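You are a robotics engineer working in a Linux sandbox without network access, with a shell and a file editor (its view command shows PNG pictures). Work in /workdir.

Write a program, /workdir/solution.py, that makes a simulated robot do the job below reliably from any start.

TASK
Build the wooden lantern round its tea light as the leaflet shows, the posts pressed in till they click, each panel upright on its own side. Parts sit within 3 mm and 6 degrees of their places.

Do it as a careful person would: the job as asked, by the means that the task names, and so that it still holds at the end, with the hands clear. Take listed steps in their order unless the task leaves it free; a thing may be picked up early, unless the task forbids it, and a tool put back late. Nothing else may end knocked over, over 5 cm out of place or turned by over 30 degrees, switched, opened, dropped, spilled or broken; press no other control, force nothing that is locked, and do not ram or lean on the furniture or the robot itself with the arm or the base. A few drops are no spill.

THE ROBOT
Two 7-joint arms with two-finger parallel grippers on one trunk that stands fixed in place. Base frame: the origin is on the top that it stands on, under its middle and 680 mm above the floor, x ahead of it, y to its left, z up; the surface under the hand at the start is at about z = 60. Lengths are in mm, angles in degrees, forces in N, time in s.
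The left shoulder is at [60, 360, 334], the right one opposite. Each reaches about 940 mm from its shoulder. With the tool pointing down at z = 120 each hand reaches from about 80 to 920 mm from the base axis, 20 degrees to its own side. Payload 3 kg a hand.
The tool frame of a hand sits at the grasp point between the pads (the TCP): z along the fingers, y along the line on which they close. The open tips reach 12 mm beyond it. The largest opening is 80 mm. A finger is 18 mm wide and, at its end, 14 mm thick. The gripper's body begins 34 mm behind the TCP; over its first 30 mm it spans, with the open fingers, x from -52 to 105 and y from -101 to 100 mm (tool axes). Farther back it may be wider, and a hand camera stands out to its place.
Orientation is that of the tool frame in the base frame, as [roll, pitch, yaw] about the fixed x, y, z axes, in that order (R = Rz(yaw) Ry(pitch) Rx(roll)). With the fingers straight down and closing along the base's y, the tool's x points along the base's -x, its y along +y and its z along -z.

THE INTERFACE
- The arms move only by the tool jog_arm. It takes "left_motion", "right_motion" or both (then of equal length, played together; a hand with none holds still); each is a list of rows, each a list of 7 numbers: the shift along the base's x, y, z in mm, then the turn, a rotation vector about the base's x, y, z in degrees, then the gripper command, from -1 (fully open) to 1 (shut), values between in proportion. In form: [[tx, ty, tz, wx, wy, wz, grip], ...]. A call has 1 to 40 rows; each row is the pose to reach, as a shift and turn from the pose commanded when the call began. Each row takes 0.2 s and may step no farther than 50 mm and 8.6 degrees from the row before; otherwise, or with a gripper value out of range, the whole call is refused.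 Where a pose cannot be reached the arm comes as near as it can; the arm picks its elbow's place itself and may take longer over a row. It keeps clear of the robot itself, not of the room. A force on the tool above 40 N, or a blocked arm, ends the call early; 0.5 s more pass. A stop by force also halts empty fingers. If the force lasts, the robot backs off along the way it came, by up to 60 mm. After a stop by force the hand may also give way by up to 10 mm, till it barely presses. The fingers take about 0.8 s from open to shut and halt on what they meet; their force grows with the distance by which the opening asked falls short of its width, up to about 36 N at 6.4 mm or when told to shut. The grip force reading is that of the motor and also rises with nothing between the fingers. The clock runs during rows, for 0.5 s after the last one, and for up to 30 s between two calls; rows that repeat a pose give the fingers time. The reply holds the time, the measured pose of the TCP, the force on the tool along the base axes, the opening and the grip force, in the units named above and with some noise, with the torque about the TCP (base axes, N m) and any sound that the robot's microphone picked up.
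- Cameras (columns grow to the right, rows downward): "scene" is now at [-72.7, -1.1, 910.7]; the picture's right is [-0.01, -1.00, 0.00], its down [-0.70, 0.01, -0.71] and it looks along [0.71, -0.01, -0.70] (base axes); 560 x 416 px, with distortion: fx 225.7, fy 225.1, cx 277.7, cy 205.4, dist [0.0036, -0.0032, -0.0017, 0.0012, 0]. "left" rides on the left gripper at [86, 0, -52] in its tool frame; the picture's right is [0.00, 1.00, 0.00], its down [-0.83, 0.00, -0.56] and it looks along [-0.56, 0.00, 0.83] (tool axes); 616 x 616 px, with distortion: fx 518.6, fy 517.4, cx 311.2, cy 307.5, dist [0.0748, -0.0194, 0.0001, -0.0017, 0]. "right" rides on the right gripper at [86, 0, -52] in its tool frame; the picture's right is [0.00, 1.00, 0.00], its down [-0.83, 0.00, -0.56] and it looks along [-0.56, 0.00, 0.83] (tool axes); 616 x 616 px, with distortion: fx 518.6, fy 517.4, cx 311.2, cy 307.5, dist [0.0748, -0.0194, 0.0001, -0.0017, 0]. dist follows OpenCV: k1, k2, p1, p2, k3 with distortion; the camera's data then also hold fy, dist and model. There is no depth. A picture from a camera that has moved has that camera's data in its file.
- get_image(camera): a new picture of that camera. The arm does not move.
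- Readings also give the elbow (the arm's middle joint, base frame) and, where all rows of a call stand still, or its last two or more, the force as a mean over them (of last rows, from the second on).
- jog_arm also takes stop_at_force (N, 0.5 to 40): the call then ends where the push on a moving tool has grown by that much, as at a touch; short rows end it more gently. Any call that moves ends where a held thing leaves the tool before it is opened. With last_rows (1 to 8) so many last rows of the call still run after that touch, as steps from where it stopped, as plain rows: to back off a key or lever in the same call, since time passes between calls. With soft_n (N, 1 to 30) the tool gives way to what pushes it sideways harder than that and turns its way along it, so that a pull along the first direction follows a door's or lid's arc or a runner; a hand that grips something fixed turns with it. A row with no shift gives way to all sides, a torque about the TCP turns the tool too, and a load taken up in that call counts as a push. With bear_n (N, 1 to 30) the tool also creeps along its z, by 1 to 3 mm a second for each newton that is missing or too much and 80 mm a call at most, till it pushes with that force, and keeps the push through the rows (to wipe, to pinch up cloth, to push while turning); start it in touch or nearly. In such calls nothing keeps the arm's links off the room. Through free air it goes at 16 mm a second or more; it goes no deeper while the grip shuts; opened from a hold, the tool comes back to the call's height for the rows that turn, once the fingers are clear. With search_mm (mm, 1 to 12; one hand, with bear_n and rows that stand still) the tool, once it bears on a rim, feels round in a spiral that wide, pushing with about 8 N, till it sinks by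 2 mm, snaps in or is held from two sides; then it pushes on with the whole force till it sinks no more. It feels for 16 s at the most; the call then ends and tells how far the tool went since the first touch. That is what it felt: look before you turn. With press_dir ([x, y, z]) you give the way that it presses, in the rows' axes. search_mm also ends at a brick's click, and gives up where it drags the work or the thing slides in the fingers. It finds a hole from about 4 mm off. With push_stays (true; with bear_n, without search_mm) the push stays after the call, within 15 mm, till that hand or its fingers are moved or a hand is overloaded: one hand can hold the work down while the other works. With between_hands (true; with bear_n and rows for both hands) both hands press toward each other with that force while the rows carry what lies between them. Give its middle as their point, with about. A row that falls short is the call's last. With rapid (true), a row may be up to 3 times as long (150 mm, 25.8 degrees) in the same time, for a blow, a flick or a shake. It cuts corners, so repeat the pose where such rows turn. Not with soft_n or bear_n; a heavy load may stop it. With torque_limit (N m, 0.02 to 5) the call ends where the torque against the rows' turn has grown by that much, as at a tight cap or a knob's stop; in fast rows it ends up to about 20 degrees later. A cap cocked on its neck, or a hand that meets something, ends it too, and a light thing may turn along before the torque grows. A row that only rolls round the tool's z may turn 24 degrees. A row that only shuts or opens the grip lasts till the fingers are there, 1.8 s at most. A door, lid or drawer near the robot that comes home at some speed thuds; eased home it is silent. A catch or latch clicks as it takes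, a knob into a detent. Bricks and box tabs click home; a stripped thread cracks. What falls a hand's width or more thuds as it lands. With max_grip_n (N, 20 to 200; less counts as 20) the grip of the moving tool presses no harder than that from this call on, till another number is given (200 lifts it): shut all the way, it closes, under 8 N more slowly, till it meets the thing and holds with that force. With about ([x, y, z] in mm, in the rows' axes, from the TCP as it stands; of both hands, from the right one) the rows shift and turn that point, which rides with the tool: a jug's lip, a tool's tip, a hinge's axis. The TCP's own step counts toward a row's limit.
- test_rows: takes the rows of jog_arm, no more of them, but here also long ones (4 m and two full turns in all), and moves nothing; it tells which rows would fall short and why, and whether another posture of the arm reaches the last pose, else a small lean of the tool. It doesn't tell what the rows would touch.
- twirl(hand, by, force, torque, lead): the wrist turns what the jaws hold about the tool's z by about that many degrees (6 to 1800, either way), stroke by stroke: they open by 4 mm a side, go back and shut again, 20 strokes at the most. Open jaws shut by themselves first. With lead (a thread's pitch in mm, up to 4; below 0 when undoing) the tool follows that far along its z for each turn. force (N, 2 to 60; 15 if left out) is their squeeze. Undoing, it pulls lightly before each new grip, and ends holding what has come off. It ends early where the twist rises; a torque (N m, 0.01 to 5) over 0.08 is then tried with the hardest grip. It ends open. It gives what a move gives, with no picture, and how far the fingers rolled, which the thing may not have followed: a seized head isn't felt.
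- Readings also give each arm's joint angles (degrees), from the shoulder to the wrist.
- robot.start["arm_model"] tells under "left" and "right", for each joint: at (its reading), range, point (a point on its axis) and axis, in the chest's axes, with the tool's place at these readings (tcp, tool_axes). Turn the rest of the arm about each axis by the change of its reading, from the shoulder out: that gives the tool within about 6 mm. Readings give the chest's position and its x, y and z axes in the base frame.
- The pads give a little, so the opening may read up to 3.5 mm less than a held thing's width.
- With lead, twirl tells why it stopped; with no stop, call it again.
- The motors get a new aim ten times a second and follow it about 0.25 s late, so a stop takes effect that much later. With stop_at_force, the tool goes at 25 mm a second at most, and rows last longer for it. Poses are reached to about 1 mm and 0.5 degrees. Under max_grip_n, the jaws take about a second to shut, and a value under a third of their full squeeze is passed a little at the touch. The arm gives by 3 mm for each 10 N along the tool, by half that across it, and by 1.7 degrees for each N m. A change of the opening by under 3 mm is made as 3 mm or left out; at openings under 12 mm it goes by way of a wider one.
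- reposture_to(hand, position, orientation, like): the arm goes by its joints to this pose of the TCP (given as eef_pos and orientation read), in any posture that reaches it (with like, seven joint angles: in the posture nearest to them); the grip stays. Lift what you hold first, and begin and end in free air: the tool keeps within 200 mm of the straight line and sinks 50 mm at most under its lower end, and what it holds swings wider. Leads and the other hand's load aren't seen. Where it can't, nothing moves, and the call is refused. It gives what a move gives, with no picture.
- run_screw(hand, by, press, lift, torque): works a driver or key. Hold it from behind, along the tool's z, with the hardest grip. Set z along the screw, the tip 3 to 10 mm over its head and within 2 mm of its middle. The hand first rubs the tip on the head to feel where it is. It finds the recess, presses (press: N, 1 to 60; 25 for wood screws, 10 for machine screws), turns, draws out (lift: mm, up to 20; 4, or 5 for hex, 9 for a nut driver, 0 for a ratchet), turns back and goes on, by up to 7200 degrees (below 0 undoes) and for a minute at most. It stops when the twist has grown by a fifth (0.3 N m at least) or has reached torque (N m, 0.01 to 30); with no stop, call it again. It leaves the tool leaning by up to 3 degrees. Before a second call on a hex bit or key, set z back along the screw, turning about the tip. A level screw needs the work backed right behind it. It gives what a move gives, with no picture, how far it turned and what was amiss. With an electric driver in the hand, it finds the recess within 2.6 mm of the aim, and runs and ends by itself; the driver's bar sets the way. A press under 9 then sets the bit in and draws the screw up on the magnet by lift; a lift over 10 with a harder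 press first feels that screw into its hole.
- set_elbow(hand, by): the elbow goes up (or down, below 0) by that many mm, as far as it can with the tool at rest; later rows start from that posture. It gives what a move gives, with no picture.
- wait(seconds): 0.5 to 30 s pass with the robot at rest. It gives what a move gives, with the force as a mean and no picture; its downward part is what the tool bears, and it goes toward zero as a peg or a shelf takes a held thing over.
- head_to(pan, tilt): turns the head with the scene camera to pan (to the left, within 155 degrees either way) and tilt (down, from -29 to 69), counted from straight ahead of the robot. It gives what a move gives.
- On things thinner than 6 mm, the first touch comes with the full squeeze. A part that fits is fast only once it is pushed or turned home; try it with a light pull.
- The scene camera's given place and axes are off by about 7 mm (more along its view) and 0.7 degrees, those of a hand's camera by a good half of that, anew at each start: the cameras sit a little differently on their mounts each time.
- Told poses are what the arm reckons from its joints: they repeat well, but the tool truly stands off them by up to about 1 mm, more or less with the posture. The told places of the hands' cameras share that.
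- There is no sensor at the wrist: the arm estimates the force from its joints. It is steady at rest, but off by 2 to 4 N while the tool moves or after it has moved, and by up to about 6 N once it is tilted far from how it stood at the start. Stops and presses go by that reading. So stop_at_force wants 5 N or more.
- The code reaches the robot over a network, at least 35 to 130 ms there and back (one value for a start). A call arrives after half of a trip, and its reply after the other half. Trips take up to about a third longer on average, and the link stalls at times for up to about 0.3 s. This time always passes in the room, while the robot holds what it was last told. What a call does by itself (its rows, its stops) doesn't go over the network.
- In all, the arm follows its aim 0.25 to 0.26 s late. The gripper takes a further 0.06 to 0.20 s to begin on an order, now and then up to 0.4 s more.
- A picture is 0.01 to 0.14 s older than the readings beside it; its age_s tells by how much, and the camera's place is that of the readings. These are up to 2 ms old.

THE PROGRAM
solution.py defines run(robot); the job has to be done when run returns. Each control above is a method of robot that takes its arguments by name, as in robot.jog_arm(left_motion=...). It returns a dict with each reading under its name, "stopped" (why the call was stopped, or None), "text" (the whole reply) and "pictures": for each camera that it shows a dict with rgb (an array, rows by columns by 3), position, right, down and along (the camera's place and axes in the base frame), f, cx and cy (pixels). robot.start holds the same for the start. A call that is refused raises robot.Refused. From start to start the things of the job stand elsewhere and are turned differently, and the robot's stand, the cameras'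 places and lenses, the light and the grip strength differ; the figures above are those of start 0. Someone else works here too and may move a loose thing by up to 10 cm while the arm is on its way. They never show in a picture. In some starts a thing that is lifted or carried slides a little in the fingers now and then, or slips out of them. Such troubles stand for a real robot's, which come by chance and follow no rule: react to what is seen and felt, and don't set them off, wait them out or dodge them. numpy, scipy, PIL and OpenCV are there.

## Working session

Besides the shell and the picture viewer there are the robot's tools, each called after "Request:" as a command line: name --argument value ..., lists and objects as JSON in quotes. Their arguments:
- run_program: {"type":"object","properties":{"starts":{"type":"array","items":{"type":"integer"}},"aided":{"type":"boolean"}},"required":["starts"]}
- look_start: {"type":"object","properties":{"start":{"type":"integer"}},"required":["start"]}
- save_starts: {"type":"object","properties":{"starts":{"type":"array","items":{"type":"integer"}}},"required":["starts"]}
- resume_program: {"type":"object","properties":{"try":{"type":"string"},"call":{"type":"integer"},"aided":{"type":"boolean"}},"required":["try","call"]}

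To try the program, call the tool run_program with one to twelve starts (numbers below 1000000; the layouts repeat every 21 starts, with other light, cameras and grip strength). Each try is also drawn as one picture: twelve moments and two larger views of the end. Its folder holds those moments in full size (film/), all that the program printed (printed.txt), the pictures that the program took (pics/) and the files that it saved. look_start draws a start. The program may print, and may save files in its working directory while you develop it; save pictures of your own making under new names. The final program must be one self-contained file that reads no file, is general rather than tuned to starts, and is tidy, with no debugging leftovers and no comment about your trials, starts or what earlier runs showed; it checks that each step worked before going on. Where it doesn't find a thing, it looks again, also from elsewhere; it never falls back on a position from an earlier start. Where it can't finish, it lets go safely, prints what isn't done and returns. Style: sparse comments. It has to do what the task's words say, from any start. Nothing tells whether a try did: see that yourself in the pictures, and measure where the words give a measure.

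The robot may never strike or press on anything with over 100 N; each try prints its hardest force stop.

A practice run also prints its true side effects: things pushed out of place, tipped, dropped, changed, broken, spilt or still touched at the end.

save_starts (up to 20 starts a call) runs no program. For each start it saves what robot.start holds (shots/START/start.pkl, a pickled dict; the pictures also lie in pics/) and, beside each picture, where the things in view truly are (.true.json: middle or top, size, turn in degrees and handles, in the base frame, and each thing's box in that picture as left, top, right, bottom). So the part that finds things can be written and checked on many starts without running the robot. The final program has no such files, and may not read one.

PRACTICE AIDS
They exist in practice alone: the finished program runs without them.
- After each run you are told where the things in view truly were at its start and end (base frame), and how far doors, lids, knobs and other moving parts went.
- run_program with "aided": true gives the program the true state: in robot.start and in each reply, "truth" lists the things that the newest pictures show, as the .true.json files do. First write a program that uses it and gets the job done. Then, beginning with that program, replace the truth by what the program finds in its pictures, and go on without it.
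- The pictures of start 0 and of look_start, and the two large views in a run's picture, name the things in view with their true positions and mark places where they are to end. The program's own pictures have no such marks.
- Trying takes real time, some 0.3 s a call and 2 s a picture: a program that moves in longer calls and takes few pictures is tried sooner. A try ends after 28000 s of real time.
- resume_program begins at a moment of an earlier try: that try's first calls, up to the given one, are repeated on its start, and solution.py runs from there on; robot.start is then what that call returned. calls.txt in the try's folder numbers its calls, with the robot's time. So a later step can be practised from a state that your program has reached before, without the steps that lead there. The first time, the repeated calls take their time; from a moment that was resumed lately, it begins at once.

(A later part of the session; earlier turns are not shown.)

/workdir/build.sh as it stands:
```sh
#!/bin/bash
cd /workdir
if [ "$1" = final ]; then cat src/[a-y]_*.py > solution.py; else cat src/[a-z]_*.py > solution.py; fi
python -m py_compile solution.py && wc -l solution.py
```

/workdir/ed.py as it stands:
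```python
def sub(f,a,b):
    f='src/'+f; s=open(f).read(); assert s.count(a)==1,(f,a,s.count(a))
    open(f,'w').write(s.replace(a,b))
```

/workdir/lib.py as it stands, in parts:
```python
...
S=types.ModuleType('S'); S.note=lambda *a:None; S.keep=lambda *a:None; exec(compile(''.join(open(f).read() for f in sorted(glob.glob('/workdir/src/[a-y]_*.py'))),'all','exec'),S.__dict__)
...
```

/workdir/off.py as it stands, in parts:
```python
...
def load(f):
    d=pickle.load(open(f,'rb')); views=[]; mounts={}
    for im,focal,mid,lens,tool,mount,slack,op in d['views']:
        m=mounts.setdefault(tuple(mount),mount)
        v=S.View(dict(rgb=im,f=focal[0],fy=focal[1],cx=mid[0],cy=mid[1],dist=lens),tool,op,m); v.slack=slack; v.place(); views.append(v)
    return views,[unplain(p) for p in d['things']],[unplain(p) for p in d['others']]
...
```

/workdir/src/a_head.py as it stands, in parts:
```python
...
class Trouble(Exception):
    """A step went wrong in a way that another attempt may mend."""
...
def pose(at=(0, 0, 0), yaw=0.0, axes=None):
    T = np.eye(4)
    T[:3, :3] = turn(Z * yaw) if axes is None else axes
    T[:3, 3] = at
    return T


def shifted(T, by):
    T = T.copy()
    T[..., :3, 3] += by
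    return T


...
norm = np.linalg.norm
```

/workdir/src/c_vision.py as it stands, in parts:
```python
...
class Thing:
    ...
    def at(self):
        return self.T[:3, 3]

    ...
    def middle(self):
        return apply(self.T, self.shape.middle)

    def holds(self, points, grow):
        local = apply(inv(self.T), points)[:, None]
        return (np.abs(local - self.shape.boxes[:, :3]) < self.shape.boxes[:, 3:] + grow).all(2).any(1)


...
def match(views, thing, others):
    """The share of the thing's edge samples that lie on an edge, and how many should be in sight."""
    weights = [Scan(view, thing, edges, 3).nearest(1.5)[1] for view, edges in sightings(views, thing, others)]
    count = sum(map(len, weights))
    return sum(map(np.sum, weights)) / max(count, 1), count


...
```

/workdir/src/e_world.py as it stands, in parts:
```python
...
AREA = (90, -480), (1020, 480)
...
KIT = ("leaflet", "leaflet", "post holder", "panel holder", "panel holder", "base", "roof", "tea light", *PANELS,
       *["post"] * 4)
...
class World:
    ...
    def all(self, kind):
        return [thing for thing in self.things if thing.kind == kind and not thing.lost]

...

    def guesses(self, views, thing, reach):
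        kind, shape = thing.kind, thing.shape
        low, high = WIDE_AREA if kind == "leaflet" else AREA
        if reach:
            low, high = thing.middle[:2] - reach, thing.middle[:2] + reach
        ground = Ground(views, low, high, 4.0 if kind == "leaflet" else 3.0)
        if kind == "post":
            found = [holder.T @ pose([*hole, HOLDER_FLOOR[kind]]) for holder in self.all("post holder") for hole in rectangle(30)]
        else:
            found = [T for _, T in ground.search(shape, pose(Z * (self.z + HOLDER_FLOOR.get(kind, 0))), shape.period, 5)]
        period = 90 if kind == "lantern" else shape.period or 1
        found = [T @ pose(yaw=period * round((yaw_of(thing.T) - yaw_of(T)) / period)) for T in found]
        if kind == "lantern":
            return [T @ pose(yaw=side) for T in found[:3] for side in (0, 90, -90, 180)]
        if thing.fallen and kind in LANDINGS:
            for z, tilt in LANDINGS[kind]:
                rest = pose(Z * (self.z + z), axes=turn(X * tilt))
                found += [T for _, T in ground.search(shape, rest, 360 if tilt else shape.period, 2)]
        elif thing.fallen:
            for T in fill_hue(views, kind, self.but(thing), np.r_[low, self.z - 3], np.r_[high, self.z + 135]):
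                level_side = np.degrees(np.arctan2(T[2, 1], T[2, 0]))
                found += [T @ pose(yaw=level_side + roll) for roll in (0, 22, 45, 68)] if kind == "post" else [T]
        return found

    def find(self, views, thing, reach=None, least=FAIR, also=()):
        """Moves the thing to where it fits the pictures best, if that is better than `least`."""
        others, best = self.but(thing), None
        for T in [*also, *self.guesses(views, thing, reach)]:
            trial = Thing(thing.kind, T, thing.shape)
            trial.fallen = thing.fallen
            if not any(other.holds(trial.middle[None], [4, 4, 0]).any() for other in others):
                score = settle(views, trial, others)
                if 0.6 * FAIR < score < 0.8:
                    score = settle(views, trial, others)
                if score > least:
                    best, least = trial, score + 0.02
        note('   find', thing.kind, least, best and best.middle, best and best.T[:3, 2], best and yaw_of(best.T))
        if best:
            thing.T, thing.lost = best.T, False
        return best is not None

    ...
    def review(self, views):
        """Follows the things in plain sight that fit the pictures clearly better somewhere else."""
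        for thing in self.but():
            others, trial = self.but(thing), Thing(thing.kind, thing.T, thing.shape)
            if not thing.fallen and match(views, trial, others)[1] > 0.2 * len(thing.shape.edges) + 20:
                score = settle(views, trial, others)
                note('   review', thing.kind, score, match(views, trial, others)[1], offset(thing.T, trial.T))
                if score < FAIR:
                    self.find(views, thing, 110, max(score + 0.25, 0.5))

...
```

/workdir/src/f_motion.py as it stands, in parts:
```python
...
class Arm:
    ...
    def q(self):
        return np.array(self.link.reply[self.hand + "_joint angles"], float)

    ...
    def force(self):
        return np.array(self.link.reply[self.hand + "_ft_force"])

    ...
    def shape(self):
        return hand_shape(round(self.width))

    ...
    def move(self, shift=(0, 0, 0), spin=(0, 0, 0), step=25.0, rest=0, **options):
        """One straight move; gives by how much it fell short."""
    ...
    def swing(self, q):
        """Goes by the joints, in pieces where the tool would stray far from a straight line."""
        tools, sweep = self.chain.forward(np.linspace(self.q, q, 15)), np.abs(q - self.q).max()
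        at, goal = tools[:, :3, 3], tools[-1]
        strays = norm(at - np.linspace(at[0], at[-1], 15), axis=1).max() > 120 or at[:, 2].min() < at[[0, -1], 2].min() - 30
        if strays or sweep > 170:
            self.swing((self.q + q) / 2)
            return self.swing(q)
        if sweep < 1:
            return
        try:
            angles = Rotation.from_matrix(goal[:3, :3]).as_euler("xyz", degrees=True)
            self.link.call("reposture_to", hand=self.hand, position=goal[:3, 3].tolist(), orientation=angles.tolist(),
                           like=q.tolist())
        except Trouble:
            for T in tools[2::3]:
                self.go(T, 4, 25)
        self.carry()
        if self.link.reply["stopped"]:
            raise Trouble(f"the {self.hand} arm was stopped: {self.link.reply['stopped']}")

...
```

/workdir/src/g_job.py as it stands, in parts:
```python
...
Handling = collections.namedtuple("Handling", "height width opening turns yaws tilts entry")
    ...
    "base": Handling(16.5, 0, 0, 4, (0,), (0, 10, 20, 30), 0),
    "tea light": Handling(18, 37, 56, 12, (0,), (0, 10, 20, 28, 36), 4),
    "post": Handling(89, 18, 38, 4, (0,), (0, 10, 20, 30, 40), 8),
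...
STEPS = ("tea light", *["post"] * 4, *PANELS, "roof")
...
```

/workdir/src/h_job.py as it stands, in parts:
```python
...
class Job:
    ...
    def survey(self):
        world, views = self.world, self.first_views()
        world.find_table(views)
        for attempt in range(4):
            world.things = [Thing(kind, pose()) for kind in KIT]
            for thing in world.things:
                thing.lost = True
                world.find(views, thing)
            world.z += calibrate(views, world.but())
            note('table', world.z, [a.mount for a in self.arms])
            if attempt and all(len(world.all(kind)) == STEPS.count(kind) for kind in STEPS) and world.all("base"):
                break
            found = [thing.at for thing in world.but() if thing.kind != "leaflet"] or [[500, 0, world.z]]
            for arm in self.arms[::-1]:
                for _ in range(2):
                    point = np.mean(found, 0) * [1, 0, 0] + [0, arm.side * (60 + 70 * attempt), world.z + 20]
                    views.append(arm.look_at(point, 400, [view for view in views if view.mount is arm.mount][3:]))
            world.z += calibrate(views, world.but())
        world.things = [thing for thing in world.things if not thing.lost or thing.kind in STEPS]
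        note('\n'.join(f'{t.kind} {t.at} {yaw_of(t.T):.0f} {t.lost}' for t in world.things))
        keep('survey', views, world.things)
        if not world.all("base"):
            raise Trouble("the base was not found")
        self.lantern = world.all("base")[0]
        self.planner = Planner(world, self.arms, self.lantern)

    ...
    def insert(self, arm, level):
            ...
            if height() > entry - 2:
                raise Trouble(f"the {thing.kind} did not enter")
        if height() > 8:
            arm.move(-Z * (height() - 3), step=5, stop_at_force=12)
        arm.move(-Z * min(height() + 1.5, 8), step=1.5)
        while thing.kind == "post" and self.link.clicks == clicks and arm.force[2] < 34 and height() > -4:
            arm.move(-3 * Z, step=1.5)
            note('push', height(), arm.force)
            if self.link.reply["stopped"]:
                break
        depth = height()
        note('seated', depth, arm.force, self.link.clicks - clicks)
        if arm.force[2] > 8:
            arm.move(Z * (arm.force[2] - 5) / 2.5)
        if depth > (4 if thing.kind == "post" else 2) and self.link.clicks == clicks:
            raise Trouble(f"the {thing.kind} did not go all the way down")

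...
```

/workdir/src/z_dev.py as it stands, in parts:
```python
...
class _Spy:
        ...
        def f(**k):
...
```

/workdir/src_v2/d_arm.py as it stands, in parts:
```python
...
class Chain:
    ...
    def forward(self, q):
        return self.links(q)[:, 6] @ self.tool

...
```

Request:
run_program --starts '[10,11,0,13,16,12,18]' --aided true

```text
start 10: the program ran to its end; ended at 700 s after 507 calls; force stops 1, the hardest at 40 N; side effects: none; picture: runs/015_start10/film.png
truly, at the start (base frame, mm): lantern base middle [200.0, -96.0, 6.0], turned -47.0 degrees; battery tea light middle [568.0, -330.0, 18.0], turned -103.0 degrees; fir panel middle [411.0, -226.0, 49.0], turned -91.0 degrees; house panel middle [409.0, -330.0, 49.0], turned -91.0 degrees; star panel middle [366.0, 190.0, 49.0], turned -84.0 degrees; heart panel middle [377.0, 86.0, 49.0], turned -84.0 degrees; lantern roof middle [274.0, -354.0, 17.0], turned 67.0 degrees; corner post middle [203.0, 194.0, 58.0], turned -93.0 degrees; corner post middle [263.0, 191.0, 58.0], turned -93.0 degrees; corner post middle [200.0, 134.0, 58.0], turned -93.0 degrees; corner post middle [259.0, 131.0, 58.0], turned -93.0 degrees; leaflet middle [592.0, -26.0, 133.0], turned -95.0 degrees; panel holder middle [371.0, 138.0, 11.0], turned -84.0 degrees; panel holder middle [410.0, -278.0, 11.0], turned -91.0 degrees; letter t type middle [355.0, 360.0, 12.0], turned -97.0 degrees; post holder middle [231.0, 162.0, 11.0], turned -93.0 degrees
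truly, at the end (base frame, mm): lantern base middle [467.0, -76.0, 6.0], turned -47.0 degrees; fir panel middle [439.0, -45.0, 57.0], turned -137.0 degrees; house panel middle [437.0, -104.0, 57.0], turned -46.0 degrees; star panel middle [498.0, -47.0, 57.0], turned -46.0 degrees; lantern roof middle [468.0, -75.0, 119.0], turned 43.0 degrees; corner post middle [527.0, -77.0, 57.0], turned -137.0 degrees; corner post middle [408.0, -74.0, 57.0], turned -136.0 degrees; corner post middle [469.0, -16.0, 57.0], turned -137.0 degrees; corner post middle [466.0, -135.0, 57.0], turned -136.0 degrees; leaflet middle [544.0, 600.0, 133.0], turned -90.0 degrees
The lantern is built.

start 11: the program ran to its end; ended at 617 s after 463 calls; force stops 0; side effects: none; picture: runs/015_start11/film.png
truly, at the start (base frame, mm): lantern base middle [254.0, -21.0, 6.0], turned -117.0 degrees; battery tea light middle [440.0, -18.0, 18.0], turned -92.0 degrees; fir panel middle [416.0, -154.0, 49.0], turned -75.0 degrees; house panel middle [442.0, -254.0, 49.0], turned -75.0 degrees; star panel middle [418.0, 225.0, 49.0], turned -76.0 degrees; heart panel middle [443.0, 124.0, 49.0], turned -76.0 degrees; lantern roof middle [276.0, -285.0, 17.0], turned 67.0 degrees; corner post middle [218.0, 183.0, 58.0], turned -56.0 degrees; corner post middle [268.0, 216.0, 58.0], turned -56.0 degrees; corner post middle [251.0, 133.0, 58.0], turned -56.0 degrees; corner post middle [301.0, 166.0, 58.0], turned -56.0 degrees; leaflet middle [604.0, -117.0, 133.0], turned -88.0 degrees; leaflet middle [544.0, 600.0, 133.0], turned -90.0 degrees; panel holder middle [430.0, 175.0, 11.0], turned -76.0 degrees; letter t type middle [355.0, 360.0, 12.0], turned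 -97.0 degrees; brass heart middle [367.0, 420.0, 12.0], turned -86.0 degrees
truly, at the end (base frame, mm): lantern base middle [256.0, -22.0, 6.0], turned -117.0 degrees; star panel middle [218.0, -4.0, 57.0], turned -117.0 degrees; lantern roof middle [256.0, -23.0, 119.0], turned 63.0 degrees; corner post middle [237.0, 34.0, 57.0], turned -26.0 degrees; corner post middle [312.0, -4.0, 57.0], turned -26.0 degrees; corner post middle [275.0, -79.0, 57.0], turned -26.0 degrees; corner post middle [200.0, -41.0, 57.0], turned -27.0 degrees; leaflet middle [544.0, 600.0, 133.0], turned -90.0 degrees
The lantern is built.

start 0: the program ran to its end; ended at 666 s after 488 calls; force stops 0; side effects: none; picture: runs/015_start0/film.png
truly, at the start (base frame, mm): lantern base middle [876.0, 58.0, 66.0], turned 86.0 degrees; battery tea light middle [664.0, -14.0, 78.0], turned 26.0 degrees; fir panel middle [622.0, 153.0, 109.0], turned 96.0 degrees; house panel middle [612.0, 257.0, 109.0], turned 96.0 degrees; star panel middle [663.0, -257.0, 109.0], turned 111.0 degrees; heart panel middle [625.0, -160.0, 109.0], turned 111.0 degrees; lantern roof middle [841.0, 255.0, 77.0], turned -40.0 degrees; corner post middle [838.0, -247.0, 118.0], turned 93.0 degrees; corner post middle [778.0, -250.0, 118.0], turned 93.0 degrees; corner post middle [835.0, -187.0, 118.0], turned 93.0 degrees; corner post middle [775.0, -190.0, 118.0], turned 93.0 degrees; leaflet middle [506.0, -650.0, 193.0], turned 90.0 degrees; foiled travel journal middle [485.0, -940.0, 67.0], turned 94.0 degrees; leaflet middle [456.0, -40.0, 193.0], turned 93.0 degrees; panel holder middle [617.0, 205.0, 71.0], turned 96.0 degrees; letter a type middle [683.0, -590.0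, 72.0], turned 99.0 degrees
truly, at the end (base frame, mm): lantern base middle [723.0, 61.0, 66.0], turned 85.0 degrees; house panel middle [727.0, 103.0, 117.0], turned 175.0 degrees; heart panel middle [681.0, 65.0, 117.0], turned 84.0 degrees; lantern roof middle [723.0, 61.0, 179.0], turned -96.0 degrees; corner post middle [685.0, 107.0, 117.0], turned 85.0 degrees; corner post middle [769.0, 99.0, 117.0], turned -5.0 degrees; corner post middle [677.0, 24.0, 117.0], turned 85.0 degrees; corner post middle [761.0, 16.0, 117.0], turned 85.0 degrees; leaflet middle [506.0, -650.0, 193.0], turned 90.0 degrees
The lantern is built.

start 13: the program ran to its end; ended at 669 s after 493 calls; force stops 0; side effects: none; picture: runs/015_start13/film.png
truly, at the start (base frame, mm): lantern base middle [171.0, -4.0, 6.0], turned -178.0 degrees; battery tea light middle [293.0, -83.0, 18.0], turned 10.0 degrees; fir panel middle [441.0, -253.0, 49.0], turned -92.0 degrees; house panel middle [438.0, -357.0, 49.0], turned -92.0 degrees; star panel middle [411.0, 118.0, 49.0], turned -117.0 degrees; heart panel middle [363.0, 26.0, 49.0], turned -117.0 degrees; lantern roof middle [215.0, -214.0, 17.0], turned 123.0 degrees; corner post middle [198.0, 214.0, 58.0], turned -95.0 degrees; corner post middle [258.0, 209.0, 58.0], turned -95.0 degrees; corner post middle [193.0, 154.0, 58.0], turned -95.0 degrees; corner post middle [253.0, 149.0, 58.0], turned -95.0 degrees; leaflet middle [590.0, -9.0, 133.0], turned -91.0 degrees; panel holder middle [440.0, -305.0, 11.0], turned -92.0 degrees; panel holder middle [387.0, 72.0, 11.0], turned -117.0 degrees; letter t type middle [355.0, 360.0, 12.0], turned -97.0 degrees; brass heart middle [367.0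, 420.0, 12.0], turned -86.0 degrees
truly, at the end (base frame, mm): lantern base middle [241.0, 1.0, 6.0], turned -177.0 degrees; star panel middle [199.0, -1.0, 57.0], turned -87.0 degrees; lantern roof middle [241.0, 1.0, 119.0], turned 93.0 degrees; corner post middle [280.0, 46.0, 57.0], turned -87.0 degrees; corner post middle [196.0, 41.0, 57.0], turned -87.0 degrees; corner post middle [285.0, -38.0, 57.0], turned -87.0 degrees; corner post middle [201.0, -43.0, 57.0], turned 3.0 degrees; leaflet middle [544.0, 600.0, 133.0], turned -90.0 degrees
The lantern is built.

start 16: the program ran to its end; ended at 693 s after 491 calls; force stops 0; side effects: none; picture: runs/015_start16/film.png
truly, at the start (base frame, mm): lantern base middle [149.0, -5.0, 6.0], turned -127.0 degrees; battery tea light middle [221.0, -365.0, 18.0], turned -21.0 degrees; fir panel middle [443.0, -127.0, 49.0], turned -93.0 degrees; house panel middle [437.0, -231.0, 49.0], turned -93.0 degrees; star panel middle [378.0, 141.0, 49.0], turned -100.0 degrees; heart panel middle [361.0, 38.0, 49.0], turned -100.0 degrees; lantern roof middle [199.0, -209.0, 17.0], turned 7.0 degrees; corner post middle [204.0, 203.0, 58.0], turned -87.0 degrees; corner post middle [264.0, 207.0, 58.0], turned -87.0 degrees; corner post middle [207.0, 143.0, 58.0], turned -87.0 degrees; corner post middle [267.0, 147.0, 58.0], turned -87.0 degrees; leaflet middle [596.0, -1.0, 133.0], turned -89.0 degrees; panel holder middle [440.0, -179.0, 11.0], turned -93.0 degrees; letter t type middle [355.0, 360.0, 12.0], turned -97.0 degrees; brass heart middle [367.0, 420.0, 12.0], turned -86.0 degrees; panel holder middle [369.0, 90.0, 11.0], turned -100.0 degrees
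truly, at the end (base frame, mm): lantern base middle [241.0, 15.0, 6.0], turned -129.0 degrees; house panel middle [274.0, -11.0, 57.0], turned -129.0 degrees; star panel middle [209.0, 42.0, 57.0], turned -129.0 degrees; lantern roof middle [241.0, 15.0, 119.0], turned -39.0 degrees; corner post middle [235.0, 74.0, 57.0], turned 51.0 degrees; corner post middle [300.0, 22.0, 57.0], turned -129.0 degrees; corner post middle [247.0, -44.0, 57.0], turned -39.0 degrees; corner post middle [182.0, 9.0, 57.0], turned -39.0 degrees; leaflet middle [544.0, 600.0, 133.0], turned -90.0 degrees
The lantern is built.

start 12: the program ran to its end; ended at 659 s after 456 calls; force stops 0; side effects: none; picture: runs/015_start12/film.png
truly, at the start (base frame, mm): lantern base middle [269.0, -97.0, 6.0], turned 19.0 degrees; battery tea light middle [436.0, -100.0, 18.0], turned -171.0 degrees; fir panel middle [419.0, -192.0, 49.0], turned -81.0 degrees; house panel middle [435.0, -295.0, 49.0], turned -81.0 degrees; star panel middle [368.0, 196.0, 49.0], turned -60.0 degrees; heart panel middle [420.0, 106.0, 49.0], turned -60.0 degrees; lantern roof middle [265.0, -317.0, 17.0], turned -121.0 degrees; corner post middle [166.0, 178.0, 58.0], turned -92.0 degrees; corner post middle [226.0, 176.0, 58.0], turned -92.0 degrees; corner post middle [163.0, 118.0, 58.0], turned -92.0 degrees; corner post middle [223.0, 116.0, 58.0], turned -92.0 degrees; panel holder middle [427.0, -243.0, 11.0], turned -81.0 degrees; leaflet middle [614.0, -60.0, 133.0], turned -90.0 degrees; panel holder middle [394.0, 151.0, 11.0], turned -60.0 degrees
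truly, at the end (base frame, mm): lantern base middle [267.0, -97.0, 6.0], turned 19.0 degrees; fir panel middle [227.0, -112.0, 57.0], turned -71.0 degrees; house panel middle [281.0, -137.0, 57.0], turned -161.0 degrees; lantern roof middle [267.0, -97.0, 119.0], turned 109.0 degrees; corner post middle [293.0, -44.0, 57.0], turned -71.0 degrees; corner post middle [213.0, -72.0, 57.0], turned -70.0 degrees; corner post middle [321.0, -123.0, 57.0], turned -70.0 degrees; corner post middle [241.0, -151.0, 57.0], turned 20.0 degrees; leaflet middle [544.0, 600.0, 133.0], turned -90.0 degrees
The lantern is built.

start 18: the program ran to its end; ended at 624 s after 447 calls; force stops 12, the hardest at 139 N; side effects: none; picture: runs/015_start18/film.png
truly, at the start (base frame, mm): lantern base middle [155.0, -144.0, 6.0], turned 25.0 degrees; battery tea light middle [194.0, -7.0, 18.0], turned 120.0 degrees; fir panel middle [419.0, -231.0, 49.0], turned -96.0 degrees; house panel middle [408.0, -334.0, 49.0], turned -96.0 degrees; star panel middle [399.0, 94.0, 49.0], turned -119.0 degrees; heart panel middle [348.0, 3.0, 49.0], turned -119.0 degrees; lantern roof middle [271.0, -325.0, 17.0], turned -22.0 degrees; corner post middle [190.0, 203.0, 58.0], turned -127.0 degrees; corner post middle [238.0, 167.0, 58.0], turned -127.0 degrees; corner post middle [154.0, 155.0, 58.0], turned -127.0 degrees; corner post middle [202.0, 119.0, 58.0], turned -127.0 degrees; panel holder middle [414.0, -282.0, 11.0], turned -96.0 degrees; leaflet middle [592.0, -119.0, 133.0], turned -86.0 degrees; panel holder middle [374.0, 49.0, 11.0], turned -119.0 degrees
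truly, at the end (base frame, mm): lantern base middle [225.0, -29.0, 6.0], turned 22.0 degrees; battery tea light middle [226.0, -29.0, 25.0], turned 168.0 degrees; fir panel middle [241.0, -68.0, 57.0], turned -158.0 degrees; house panel middle [264.0, -14.0, 57.0], turned 112.0 degrees; star panel middle [186.0, -44.0, 57.0], turned -68.0 degrees; heart panel middle [209.0, 10.0, 57.0], turned -158.0 degrees; lantern roof middle [188.0, -337.0, 17.0], turned 4.0 degrees; corner post middle [280.0, -52.0, 57.0], turned -68.0 degrees; corner post middle [202.0, -84.0, 57.0], turned -68.0 degrees; corner post middle [249.0, 26.0, 57.0], turned -68.0 degrees; corner post middle [171.0, -6.0, 57.0], turned -158.0 degrees; leaflet middle [544.0, 600.0, 133.0], turned -90.0 degrees
Trying again: the left arm was stopped: stopped (left hand): the force on the tool passed its limit at 85 N (the readings are from after the stop); the commanded pose is now the measured one.
Trying again: the left arm was stopped: stopped (left hand): the force on the tool passed its limit at 58 N (the readings are from after the stop); the commanded pose is now the measured one.
Trying again: the left arm was stopped: stopped (left hand): the force on the tool passed its limit at 139 N (the readings are from after the stop); the commanded pose is now the measured one.
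Trying again: the left arm was stopped: stopped (left hand): the force on the tool passed its limit at 58 N (the readings are from after the stop); the commanded pose is now the measured one.
Trying again: the left arm was stopped: stopped (left hand): the force on the tool passed its limit at 48 N (the readings are from after the stop); the commanded pose is now the measured one.
Trying again: the left arm was stopped: stopped (left hand): the force on the tool passed its limit at 59 N (the readings are from after the stop); the commanded pose is now the measured one.
Trying again: the left arm was stopped: stopped (left hand): the force on the tool passed its limit at 82 N (the readings are from after the stop); the commanded pose is now the measured one.
Trying again: the left arm was stopped: stopped (left hand): the force on the tool passed its limit at 47 N (the readings are from after the stop); the commanded pose is now the measured one.
Trying again: the left arm was stopped: stopped (left hand): the force on the tool passed its limit at 50 N (the readings are from after the stop); the commanded pose is now the measured one.
Trying again: the left arm was stopped: stopped (left hand): the force on the tool passed its limit at 40 N (the readings are from after the stop); the commanded pose is now the measured one.
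Trying again: the left arm was stopped: stopped (left hand): the force on the tool passed its limit at 44 N (the readings are from after the stop); the commanded pose is now the measured one.
Trying again: the left arm was stopped: stopped (left hand): the force on the tool passed its limit at 52 N (the readings are from after the stop); the commanded pose is now the measured one.
Not done: roof.
```

```bash
cd /workdir; cp -r src src_v3; python st.py 015; grep -n "TROUBLE" runs/015_start18/log.txt | head -2 | cut -c1-80; awk '/=== plan roof/{f=1} f' runs/015_start18/log.txt | head -14 | cut -c1-200; grep -n "TRUE lantern roof" runs/015_start18/log.txt | head; grep "^roof" runs/015_start18/log.txt; grep "stopped in\|passed its" runs/015_start10/log.txt | cut -c1-220
```

```text
start0 teL7 REF#61 SLIDE poR5 s poR2 poR2 poR2 fiL1 hoL0 stR1 heR1 roL2 cpu 78 | The lantern is built.
start10 teR4 SLIDE poR1 poR0 s poR0 poR2 s fiL0 s hoL1 stR0 heR0 roL3 cpu 90 | The lantern is built.
start11 teL2 poR2 poR2 poR1 poR1 fiL1 hoL0 stR1 heR1 roL2 cpu 72 | The lantern is built.
start12 teL2 poL4 poR3 s poR2 poR3 fiL0 hoL1 stR2 heL1 roL2 cpu 72 | The lantern is built.
start13 teL3 SLIDE poR2 poR1 poR1 s poR2 s fiL1 hoR2 stR1 heR1 roL2 cpu 89 | The lantern is built.
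start16 teL7 s SLIDE poR2 poR2 poR0 poR2 fiL1 hoL1 stR1 heR1 roL2 cpu 92 | The lantern is built.
start18 teL3 SLIDE poR3 s poR2 poR2 poR2 s fiL1 hoL2 stL2 heR2 roL2 [#431 left arm was stopped: stopped (left hand): force] roL2 [#433 left arm was stopped: stopped (left hand): force] roL2 [#435 left arm was stopped: stopped (left hand): force] roL2 [#436 left arm was stopped: stopped (left hand): force] roL2 [#438 left arm was stopped: stopped (left hand): force] roL3 [#439 left arm was stopped: stopped (left hand): force] roL2 [#440 left arm was stopped: stopped (left hand): force] roL3 [#441 left arm was stopped: stopped (left hand): force] roL3 [#442 left arm was stopped: stopped (left hand): force] roL3 [#443 left arm was stopped: stopped (left hand): force] roL3 [#444 left arm was stopped: stopped (left hand): force] roL4 [#445 left arm was stopped: stopped (left hand): force] cpu 86 | Not done: roof.
776:!!! TROUBLE the left arm was stopped: stopped (left hand): the force on the 
783:!!! TROUBLE the left arm was stopped: stopped (left hand): the force on the 
=== plan roof 2.02 left 0 [ 43.95  40.13  30.86 101.87 -30.01  33.71   8.58] [ 0.  0. 24.] [ 0.1  -0.18 -0.98] 24 
  #427 t590.4 rep r [ 490.05 -226.53  306.84] -> [ 490.5 -227.4  307.2] F [0.6 0.6 1.8] w 19.10 0.00 0.30 
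      TRUE leaflet 544 600 133 -90 0
  #428 t593.3 rep r [ 412.   -607.    479.98] -> [ 412.9 -606.   479.2] F [ 2.4 -1.2  1.8] w 19.10 0.20 0.20 
  #429 t595.2 jog l [ 0.    0.    0.    0.    0.    0.   -0.15] -> [412.2 607.3 479.6] F [ 0.6 -0.3  1.4] w 46.10 0.10  
  #430 t597.8 rep l [635.49 188.43 317.11] -> [635.7 189.3 317. ] F [ 0.9  1.1 -0.3] w 46.10 0.00 4.80 
  #431 t599.1 rep l [ 267.8  -302.88  130.27] -> [598.5  10.9 272.7] F [0.2 1.7 3.3] w 49.00 1.10 27.70 stopped (left hand): the force on the tool passed its limit at 85 N (the readings are from after
    KEYS {'stops so far': '1, the hardest at 85 N', 'stopped (left hand)': 'the force on the tool passed its limit at 85 N (the readings are from after the stop); the commanded pose is now the measure
    TEXT stopped (left hand): the force on the tool passed its limit at 85 N (the readings are from after the stop); the commanded pose is now the measured one
      TRUE leaflet 566 -164 133 -89 0
!!! TROUBLE the left arm was stopped: stopped (left hand): the force on the tool passed its limit at 85 N (the readings are from after the stop); the commanded pose is now the measured one
=== plan roof 1.89 left 0 [ 43.95  40.13  30.86 101.87 -30.01  33.71   8.58] [ 0.  0. 24.] [ 0.1  -0.18 -0.98] 24 
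  #432 t600.8 jog l [ 0.    0.    0.    0.    0.    0.   -0.15] -> [598.4  11.2 272.7] F [-0.1  0.7  3.4] w 46.10 0.70  
  #433 t601.8 rep l [ 267.8  -302.88  130.27] -> [576.2 -46.5 270.3] F [ 0.4 -0.1  2. ] w 49.00 0.10 23.90 stopped (left hand): the force on the tool passed its limit at 58 N (the readings are from af
9:      TRUE lantern roof 271 -325 17 -22 0
789:      TRUE lantern roof 263 -328 17 -22 0
796:      TRUE lantern roof 221 -332 17 -5 0
804:      TRUE lantern roof 209 -336 17 2 0
811:      TRUE lantern roof 189 -342 17 4 0
818:      TRUE lantern roof 188 -342 17 4 0
825:      TRUE lantern roof 188 -340 17 5 0
832:      TRUE lantern roof 188 -339 17 5 0
839:      TRUE lantern roof 188 -338 17 5 0
851:      TRUE lantern roof 188 -337 17 5 0
roof [ 270.9  -325.8    -1.28] -22 False
  #80 t155.1 jog r [ 0.    0.    0.    0.    0.    0.   -0.27] -> [199.3 -97.1  26.7] F [-0.9  0.8  0.4] w 50.80 0.00  stopped in row 1 (right hand): the force on the tool passed its limit at 40 N (the readings are from 
    KEYS {'stops so far': '1, the hardest at 40 N', 'stopped in row 1 (right hand)': 'the force on the tool passed its limit at 40 N (the readings are from after the stop); the commanded pose is now the measured one'}
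    TEXT stopped in row 1 (right hand): the force on the tool passed its limit at 40 N (the readings are from after the stop); the commanded pose is now the measured one
  #198 t331.8 jog r [0. 0. 0. 0. 0. 0. 1.] -> [ 461.3 -135.5   94.3] F [-0.4  0.   3.2] w 17.90 37.20  stopped in row 3 (right hand): it sank and bears again, or is held from two sides; the commanded pose is now the meas
    KEYS {'stopped in row 3 (right hand)': 'it sank and bears again, or is held from two sides; the commanded pose is now the measured one', 'the right tool went since the first touch': [-0.6, -1.2, -4.8]}
    TEXT stopped in row 3 (right hand): it sank and bears again, or is held from two sides; the commanded pose is now the measured one
  #288 t436.2 jog r [0. 0. 0. 0. 0. 0. 1.] -> [523.4 -78.2  94.1] F [-1.8  0.8  5.2] w 17.90 36.90  stopped in row 3 (right hand): it sank and bears again, or is held from two sides; the commanded pose is now the measure
    TEXT stopped in row 3 (right hand): it sank and bears again, or is held from two sides; the commanded pose is now the measured one
  #332 t491.5 jog l [0. 0. 0. 0. 0. 0. 1.] -> [437.2 -44.4 138.4] F [-0.4  0.4 -2.3] w 3.90 37.00  stopped in row 3 (left hand): it sank and bears again, or is held from two sides; the commanded pose is now the measured 
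    KEYS {'stopped in row 3 (left hand)': 'it sank and bears again, or is held from two sides; the commanded pose is now the measured one', 'the left tool went since the first touch': [-1.2, 0.4, -43.3]}
    TEXT stopped in row 3 (left hand): it sank and bears again, or is held from two sides; the commanded pose is now the measured one
```

View /workdir/runs/015_start18/film.png

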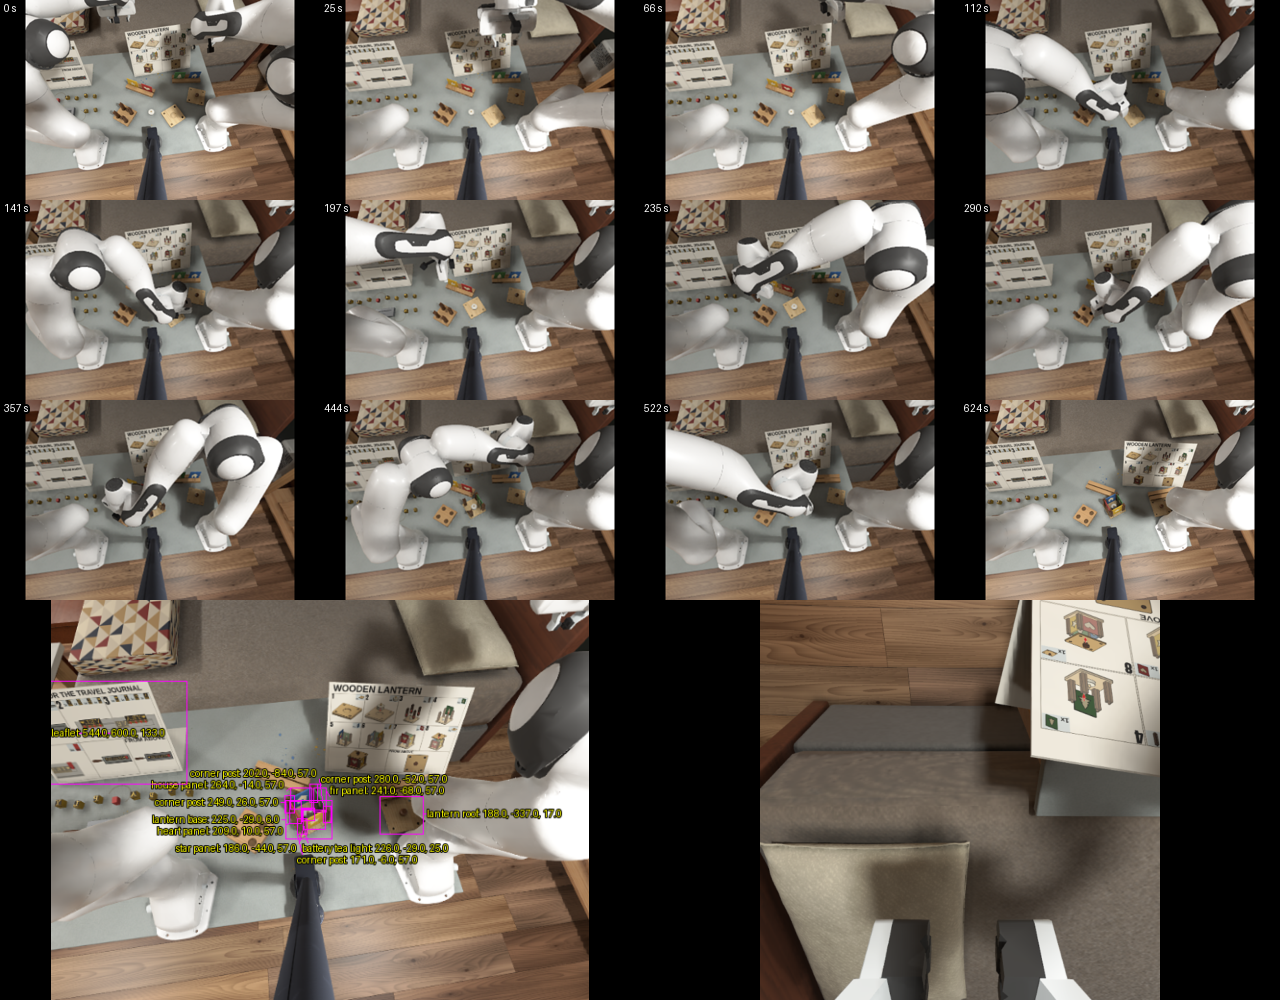

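```bash
cd /workdir && grep -n "leaflet" runs/015_start18/log.txt | grep -v "TRUE leaflet 544" | cut -c1-170 | head -20; awk '/#7[0-9] |#8[0-2] /||/seated|entry|before/' runs/015_start10/log.txt | head -12 | cut -c1-170; grep -h "^before" runs/015_start10/log.txt | head -1;  grep -h "REFUSED" runs/015_start0/log.txt | cut -c1-300
```

```text
25:      TRUE leaflet 592 -119 133 -86 0
28:   find leaflet 0.95 [541.6  594.76 133.69] [-0.  0.  1.] -90.01
29:   find leaflet 0.95 [541.67 594.76 133.77] [-0.  0.  1.] -89.98
54:   find leaflet 0.96 [543.18 600.39 132.93] [-0. -0.  1.] -89.97
55:   find leaflet 0.97 [543.02 600.37 132.82] [-0. -0.  1.] -89.95
71:leaflet [543.4  600.33  -0.98] -90 False
72:leaflet [543.41 600.32  -1.09] -90 False
369:      TRUE leaflet 592 -119 133 -86 0
775:      TRUE leaflet 566 -164 133 -89 0
781:      TRUE leaflet 537 -226 133 -90 0
786:      TRUE leaflet 536 -226 133 -90 0
790:      TRUE leaflet 494 -255 133 -83 0
797:      TRUE leaflet 443 -307 133 -88 0
805:      TRUE leaflet 423 -332 133 -88 0
812:      TRUE leaflet 405 -349 133 -86 0
819:      TRUE leaflet 403 -357 134 -86 1
826:      TRUE leaflet 399 -364 137 -85 3
833:      TRUE leaflet 396 -366 139 -85 4
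840:      TRUE leaflet 394 -370 141 -85 5
846:      TRUE leaflet 391 -372 143 -85 7
  #72 t148.7 jog r [ 0.05  0.24  0.61 -0.43  0.21 -0.24  1.  ] -> [199.8 -98.2  35.8] F [-0.6  1.   2.4] w 35.90 36.90  
  #73 t149.5 jog r [-0.05  0.24 -0.39  0.04 -0.32 -0.2   1.  ] -> [199.8 -98.2  35.7] F [0.1 0.1 1.6] w 35.90 37.10  
  #74 t150.3 jog r [-0.05  0.24 -0.29  0.08  0.16  0.23  1.  ] -> [198.9 -97.3  34.9] F [-0.6  0.3  0.7] w 35.90 37.10  
before [ 0.78 -0.63 -6.49  0.08  0.16  0.22]
  #75 t151.0 jog r [-0. -0. -2.  0.  0.  0.  1.] -> [199.2 -97.4  33.2] F [ 0.8 -0.4  1.6] w 35.90 36.60  
  #76 t151.8 jog r [-0. -0. -2.  0.  0.  0.  1.] -> [199.1 -97.5  30.7] F [ 0.2 -1.   1.6] w 35.90 36.90  
  #77 t152.6 jog r [-0. -0. -2.  0.  0.  0.  1.] -> [199.3 -97.5  29.3] F [-1.2  1.   1.5] w 35.90 37.60  
  #78 t153.4 jog r [-0. -0. -2.  0.  0.  0.  1.] -> [199.2 -97.5  27.5] F [-1.   0.4  2.4] w 35.90 36.90  
entry 0.60 -0.91 [-1.   0.4  2.4]
  #79 t154.2 jog r [-0.   -0.   -0.59  0.    0.    0.    1.  ] -> [199.3 -97.3  27.5] F [-1.1 -0.1  6.1] w 35.90 36.90  
seated -0.91 [-1.1 -0.1  6.1] 0
  #80 t155.1 jog r [ 0.    0.    0.    0.    0.    0.   -0.27] -> [199.3 -97.1  26.7] F [-0.9  0.8  0.4] w 50.80 0.00  stopped in row 1 (right hand): the force on the too
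before [ 0.78 -0.63 -6.49  0.08  0.16  0.22]
  #61 reposture_to REFUSED it found no way there; nothing moved
```

```bash
cd /workdir && python - <<'EOF'
from ed import sub
sub('e_world.py','''            if not any(other.holds(trial.middle[None], [4, 4, 0]).any() for other in others):
''','''            if not any(other.holds(trial.middle[None], [4, 4, 0]).any() or norm(other.middle - trial.middle) < 25
                       and other.kind == trial.kind for other in others):
''')
sub('e_world.py','''    def guesses(self''','''    def complete(self):
        leaflets = [thing for thing in self.all("leaflet") if abs(thing.at[1]) < AREA[1][1]]
        return leaflets and all(len(self.all(kind)) == KIT.count(kind) for kind in KIT if kind != "leaflet")

    def guesses(self''')
sub('h_job.py','''            if attempt and all(len(world.all(kind)) == STEPS.count(kind) for kind in STEPS) and world.all("base"):
''','''            if attempt and world.complete():
''')
sub('h_job.py','''        if arm.force[2] > 8:
            arm.move(Z * (arm.force[2] - 5) / 2.5)
''','''        if arm.force[2] > 3.5:
            arm.move(Z * (arm.force[2] - 1) / 2.5)
''')
sub('g_job.py','Handling(18, 37, 56','Handling(18.8, 37, 56')
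sub('f_motion.py','''        tools, sweep = self.chain.forward(np.linspace(self.q, q, 15)), np.abs(q - self.q).max()
''','''        start = self.q
        tools, sweep = self.chain.forward(np.linspace(start, q, 15)), np.abs(q - start).max()
''')
sub('f_motion.py','''            self.swing((self.q + q) / 2)''','''            self.swing((start + q) / 2)''')
sub('f_motion.py','''        if self.link.reply["stopped"]:
            raise Trouble(f"the {self.hand} arm was stopped: {self.link.reply['stopped']}")
''','''        if self.link.reply["stopped"]:
            way = self.chain.forward((self.q + 0.02 * (q - start))[None])[0, :3, 3] - self.chain.forward(self.q[None])[0, :3, 3]
            way *= 40 / (norm(way) + 1e-6)
            self.world.things.append(Thing("obstacle", shifted(self.tool, way), self.shape))
            self.move(-way, step=5, stop_at_force=10)
            raise Trouble(f"the {self.hand} arm met something that it did not know of")
''')
sub('e_world.py','''            if not thing.fallen and match(views, trial''','''            if not thing.fallen and len(thing.shape.edges) and match(views, trial''')
EOF
cat > t10.py <<'EOF'
from off import *
from multiprocessing import Pool
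def one(f):
    views,things,_=load(f); w=S.World(); w.z=[t for t in things if t.kind=='base'][0].at[2]; sc=[]
    S.note=lambda *a: sc.append(a[2]-0.02)
    w.things=[S.Thing(k,S.pose()) for k in S.KIT]
    for t in w.things: t.lost=True
    for t in w.things: w.find(views,t)
    return f.split('/')[1]+' '+' '.join(f'{s*100:.0f}' for s in sc)+' '+str([t.at[:2].round().tolist() for t in w.all('leaflet')])
with Pool(2) as p:
    for r in p.imap(one,sorted(glob.glob(f'runs/{sys.argv[1]}_start*/k001_survey.pkl'))): print(r)
EOF
export OMP_NUM_THREADS=1 OPENBLAS_NUM_THREADS=1; time python t10.py 015; rm -f v/layout*.pkl
```

```text
015_start0 97 85 66 78 80 90 96 92 81 82 83 79 82 82 79 84 [[456.0, -40.0], [506.0, -650.0]]
015_start10 95 94 76 81 78 90 87 83 73 77 88 75 86 82 81 83 [[543.0, 601.0], [592.0, -26.0]]
015_start11 95 93 76 81 79 91 90 91 75 80 85 79 86 83 83 84 [[543.0, 601.0], [605.0, -117.0]]
015_start12 95 93 75 82 82 93 93 93 85 82 85 80 87 87 87 83 [[544.0, 601.0], [614.0, -61.0]]
015_start13 92 92 77 81 82 91 94 89 80 78 81 80 82 80 79 80 [[543.0, 601.0], [590.0, -8.0]]
015_start16 97 91 76 82 73 89 92 90 80 78 83 73 82 81 71 74 [[597.0, -1.0], [544.0, 602.0]]
015_start18 95 85 72 84 80 91 93 90 80 83 86 79 87 84 85 85 [[543.0, 600.0], [592.0, -119.0]]
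real	1m7.921s
user	1m57.071s
sys	0m1.073s
```

```bash
cd /workdir && sed -i "s/^_INJECT = .*/_INJECT = {'post': 0.06, 'panel': 0.04, 'tea light': 0.1, 'roof': 0.1}/" src/z_dev.py && ./build.sh
```

```text
2044 solution.py
```

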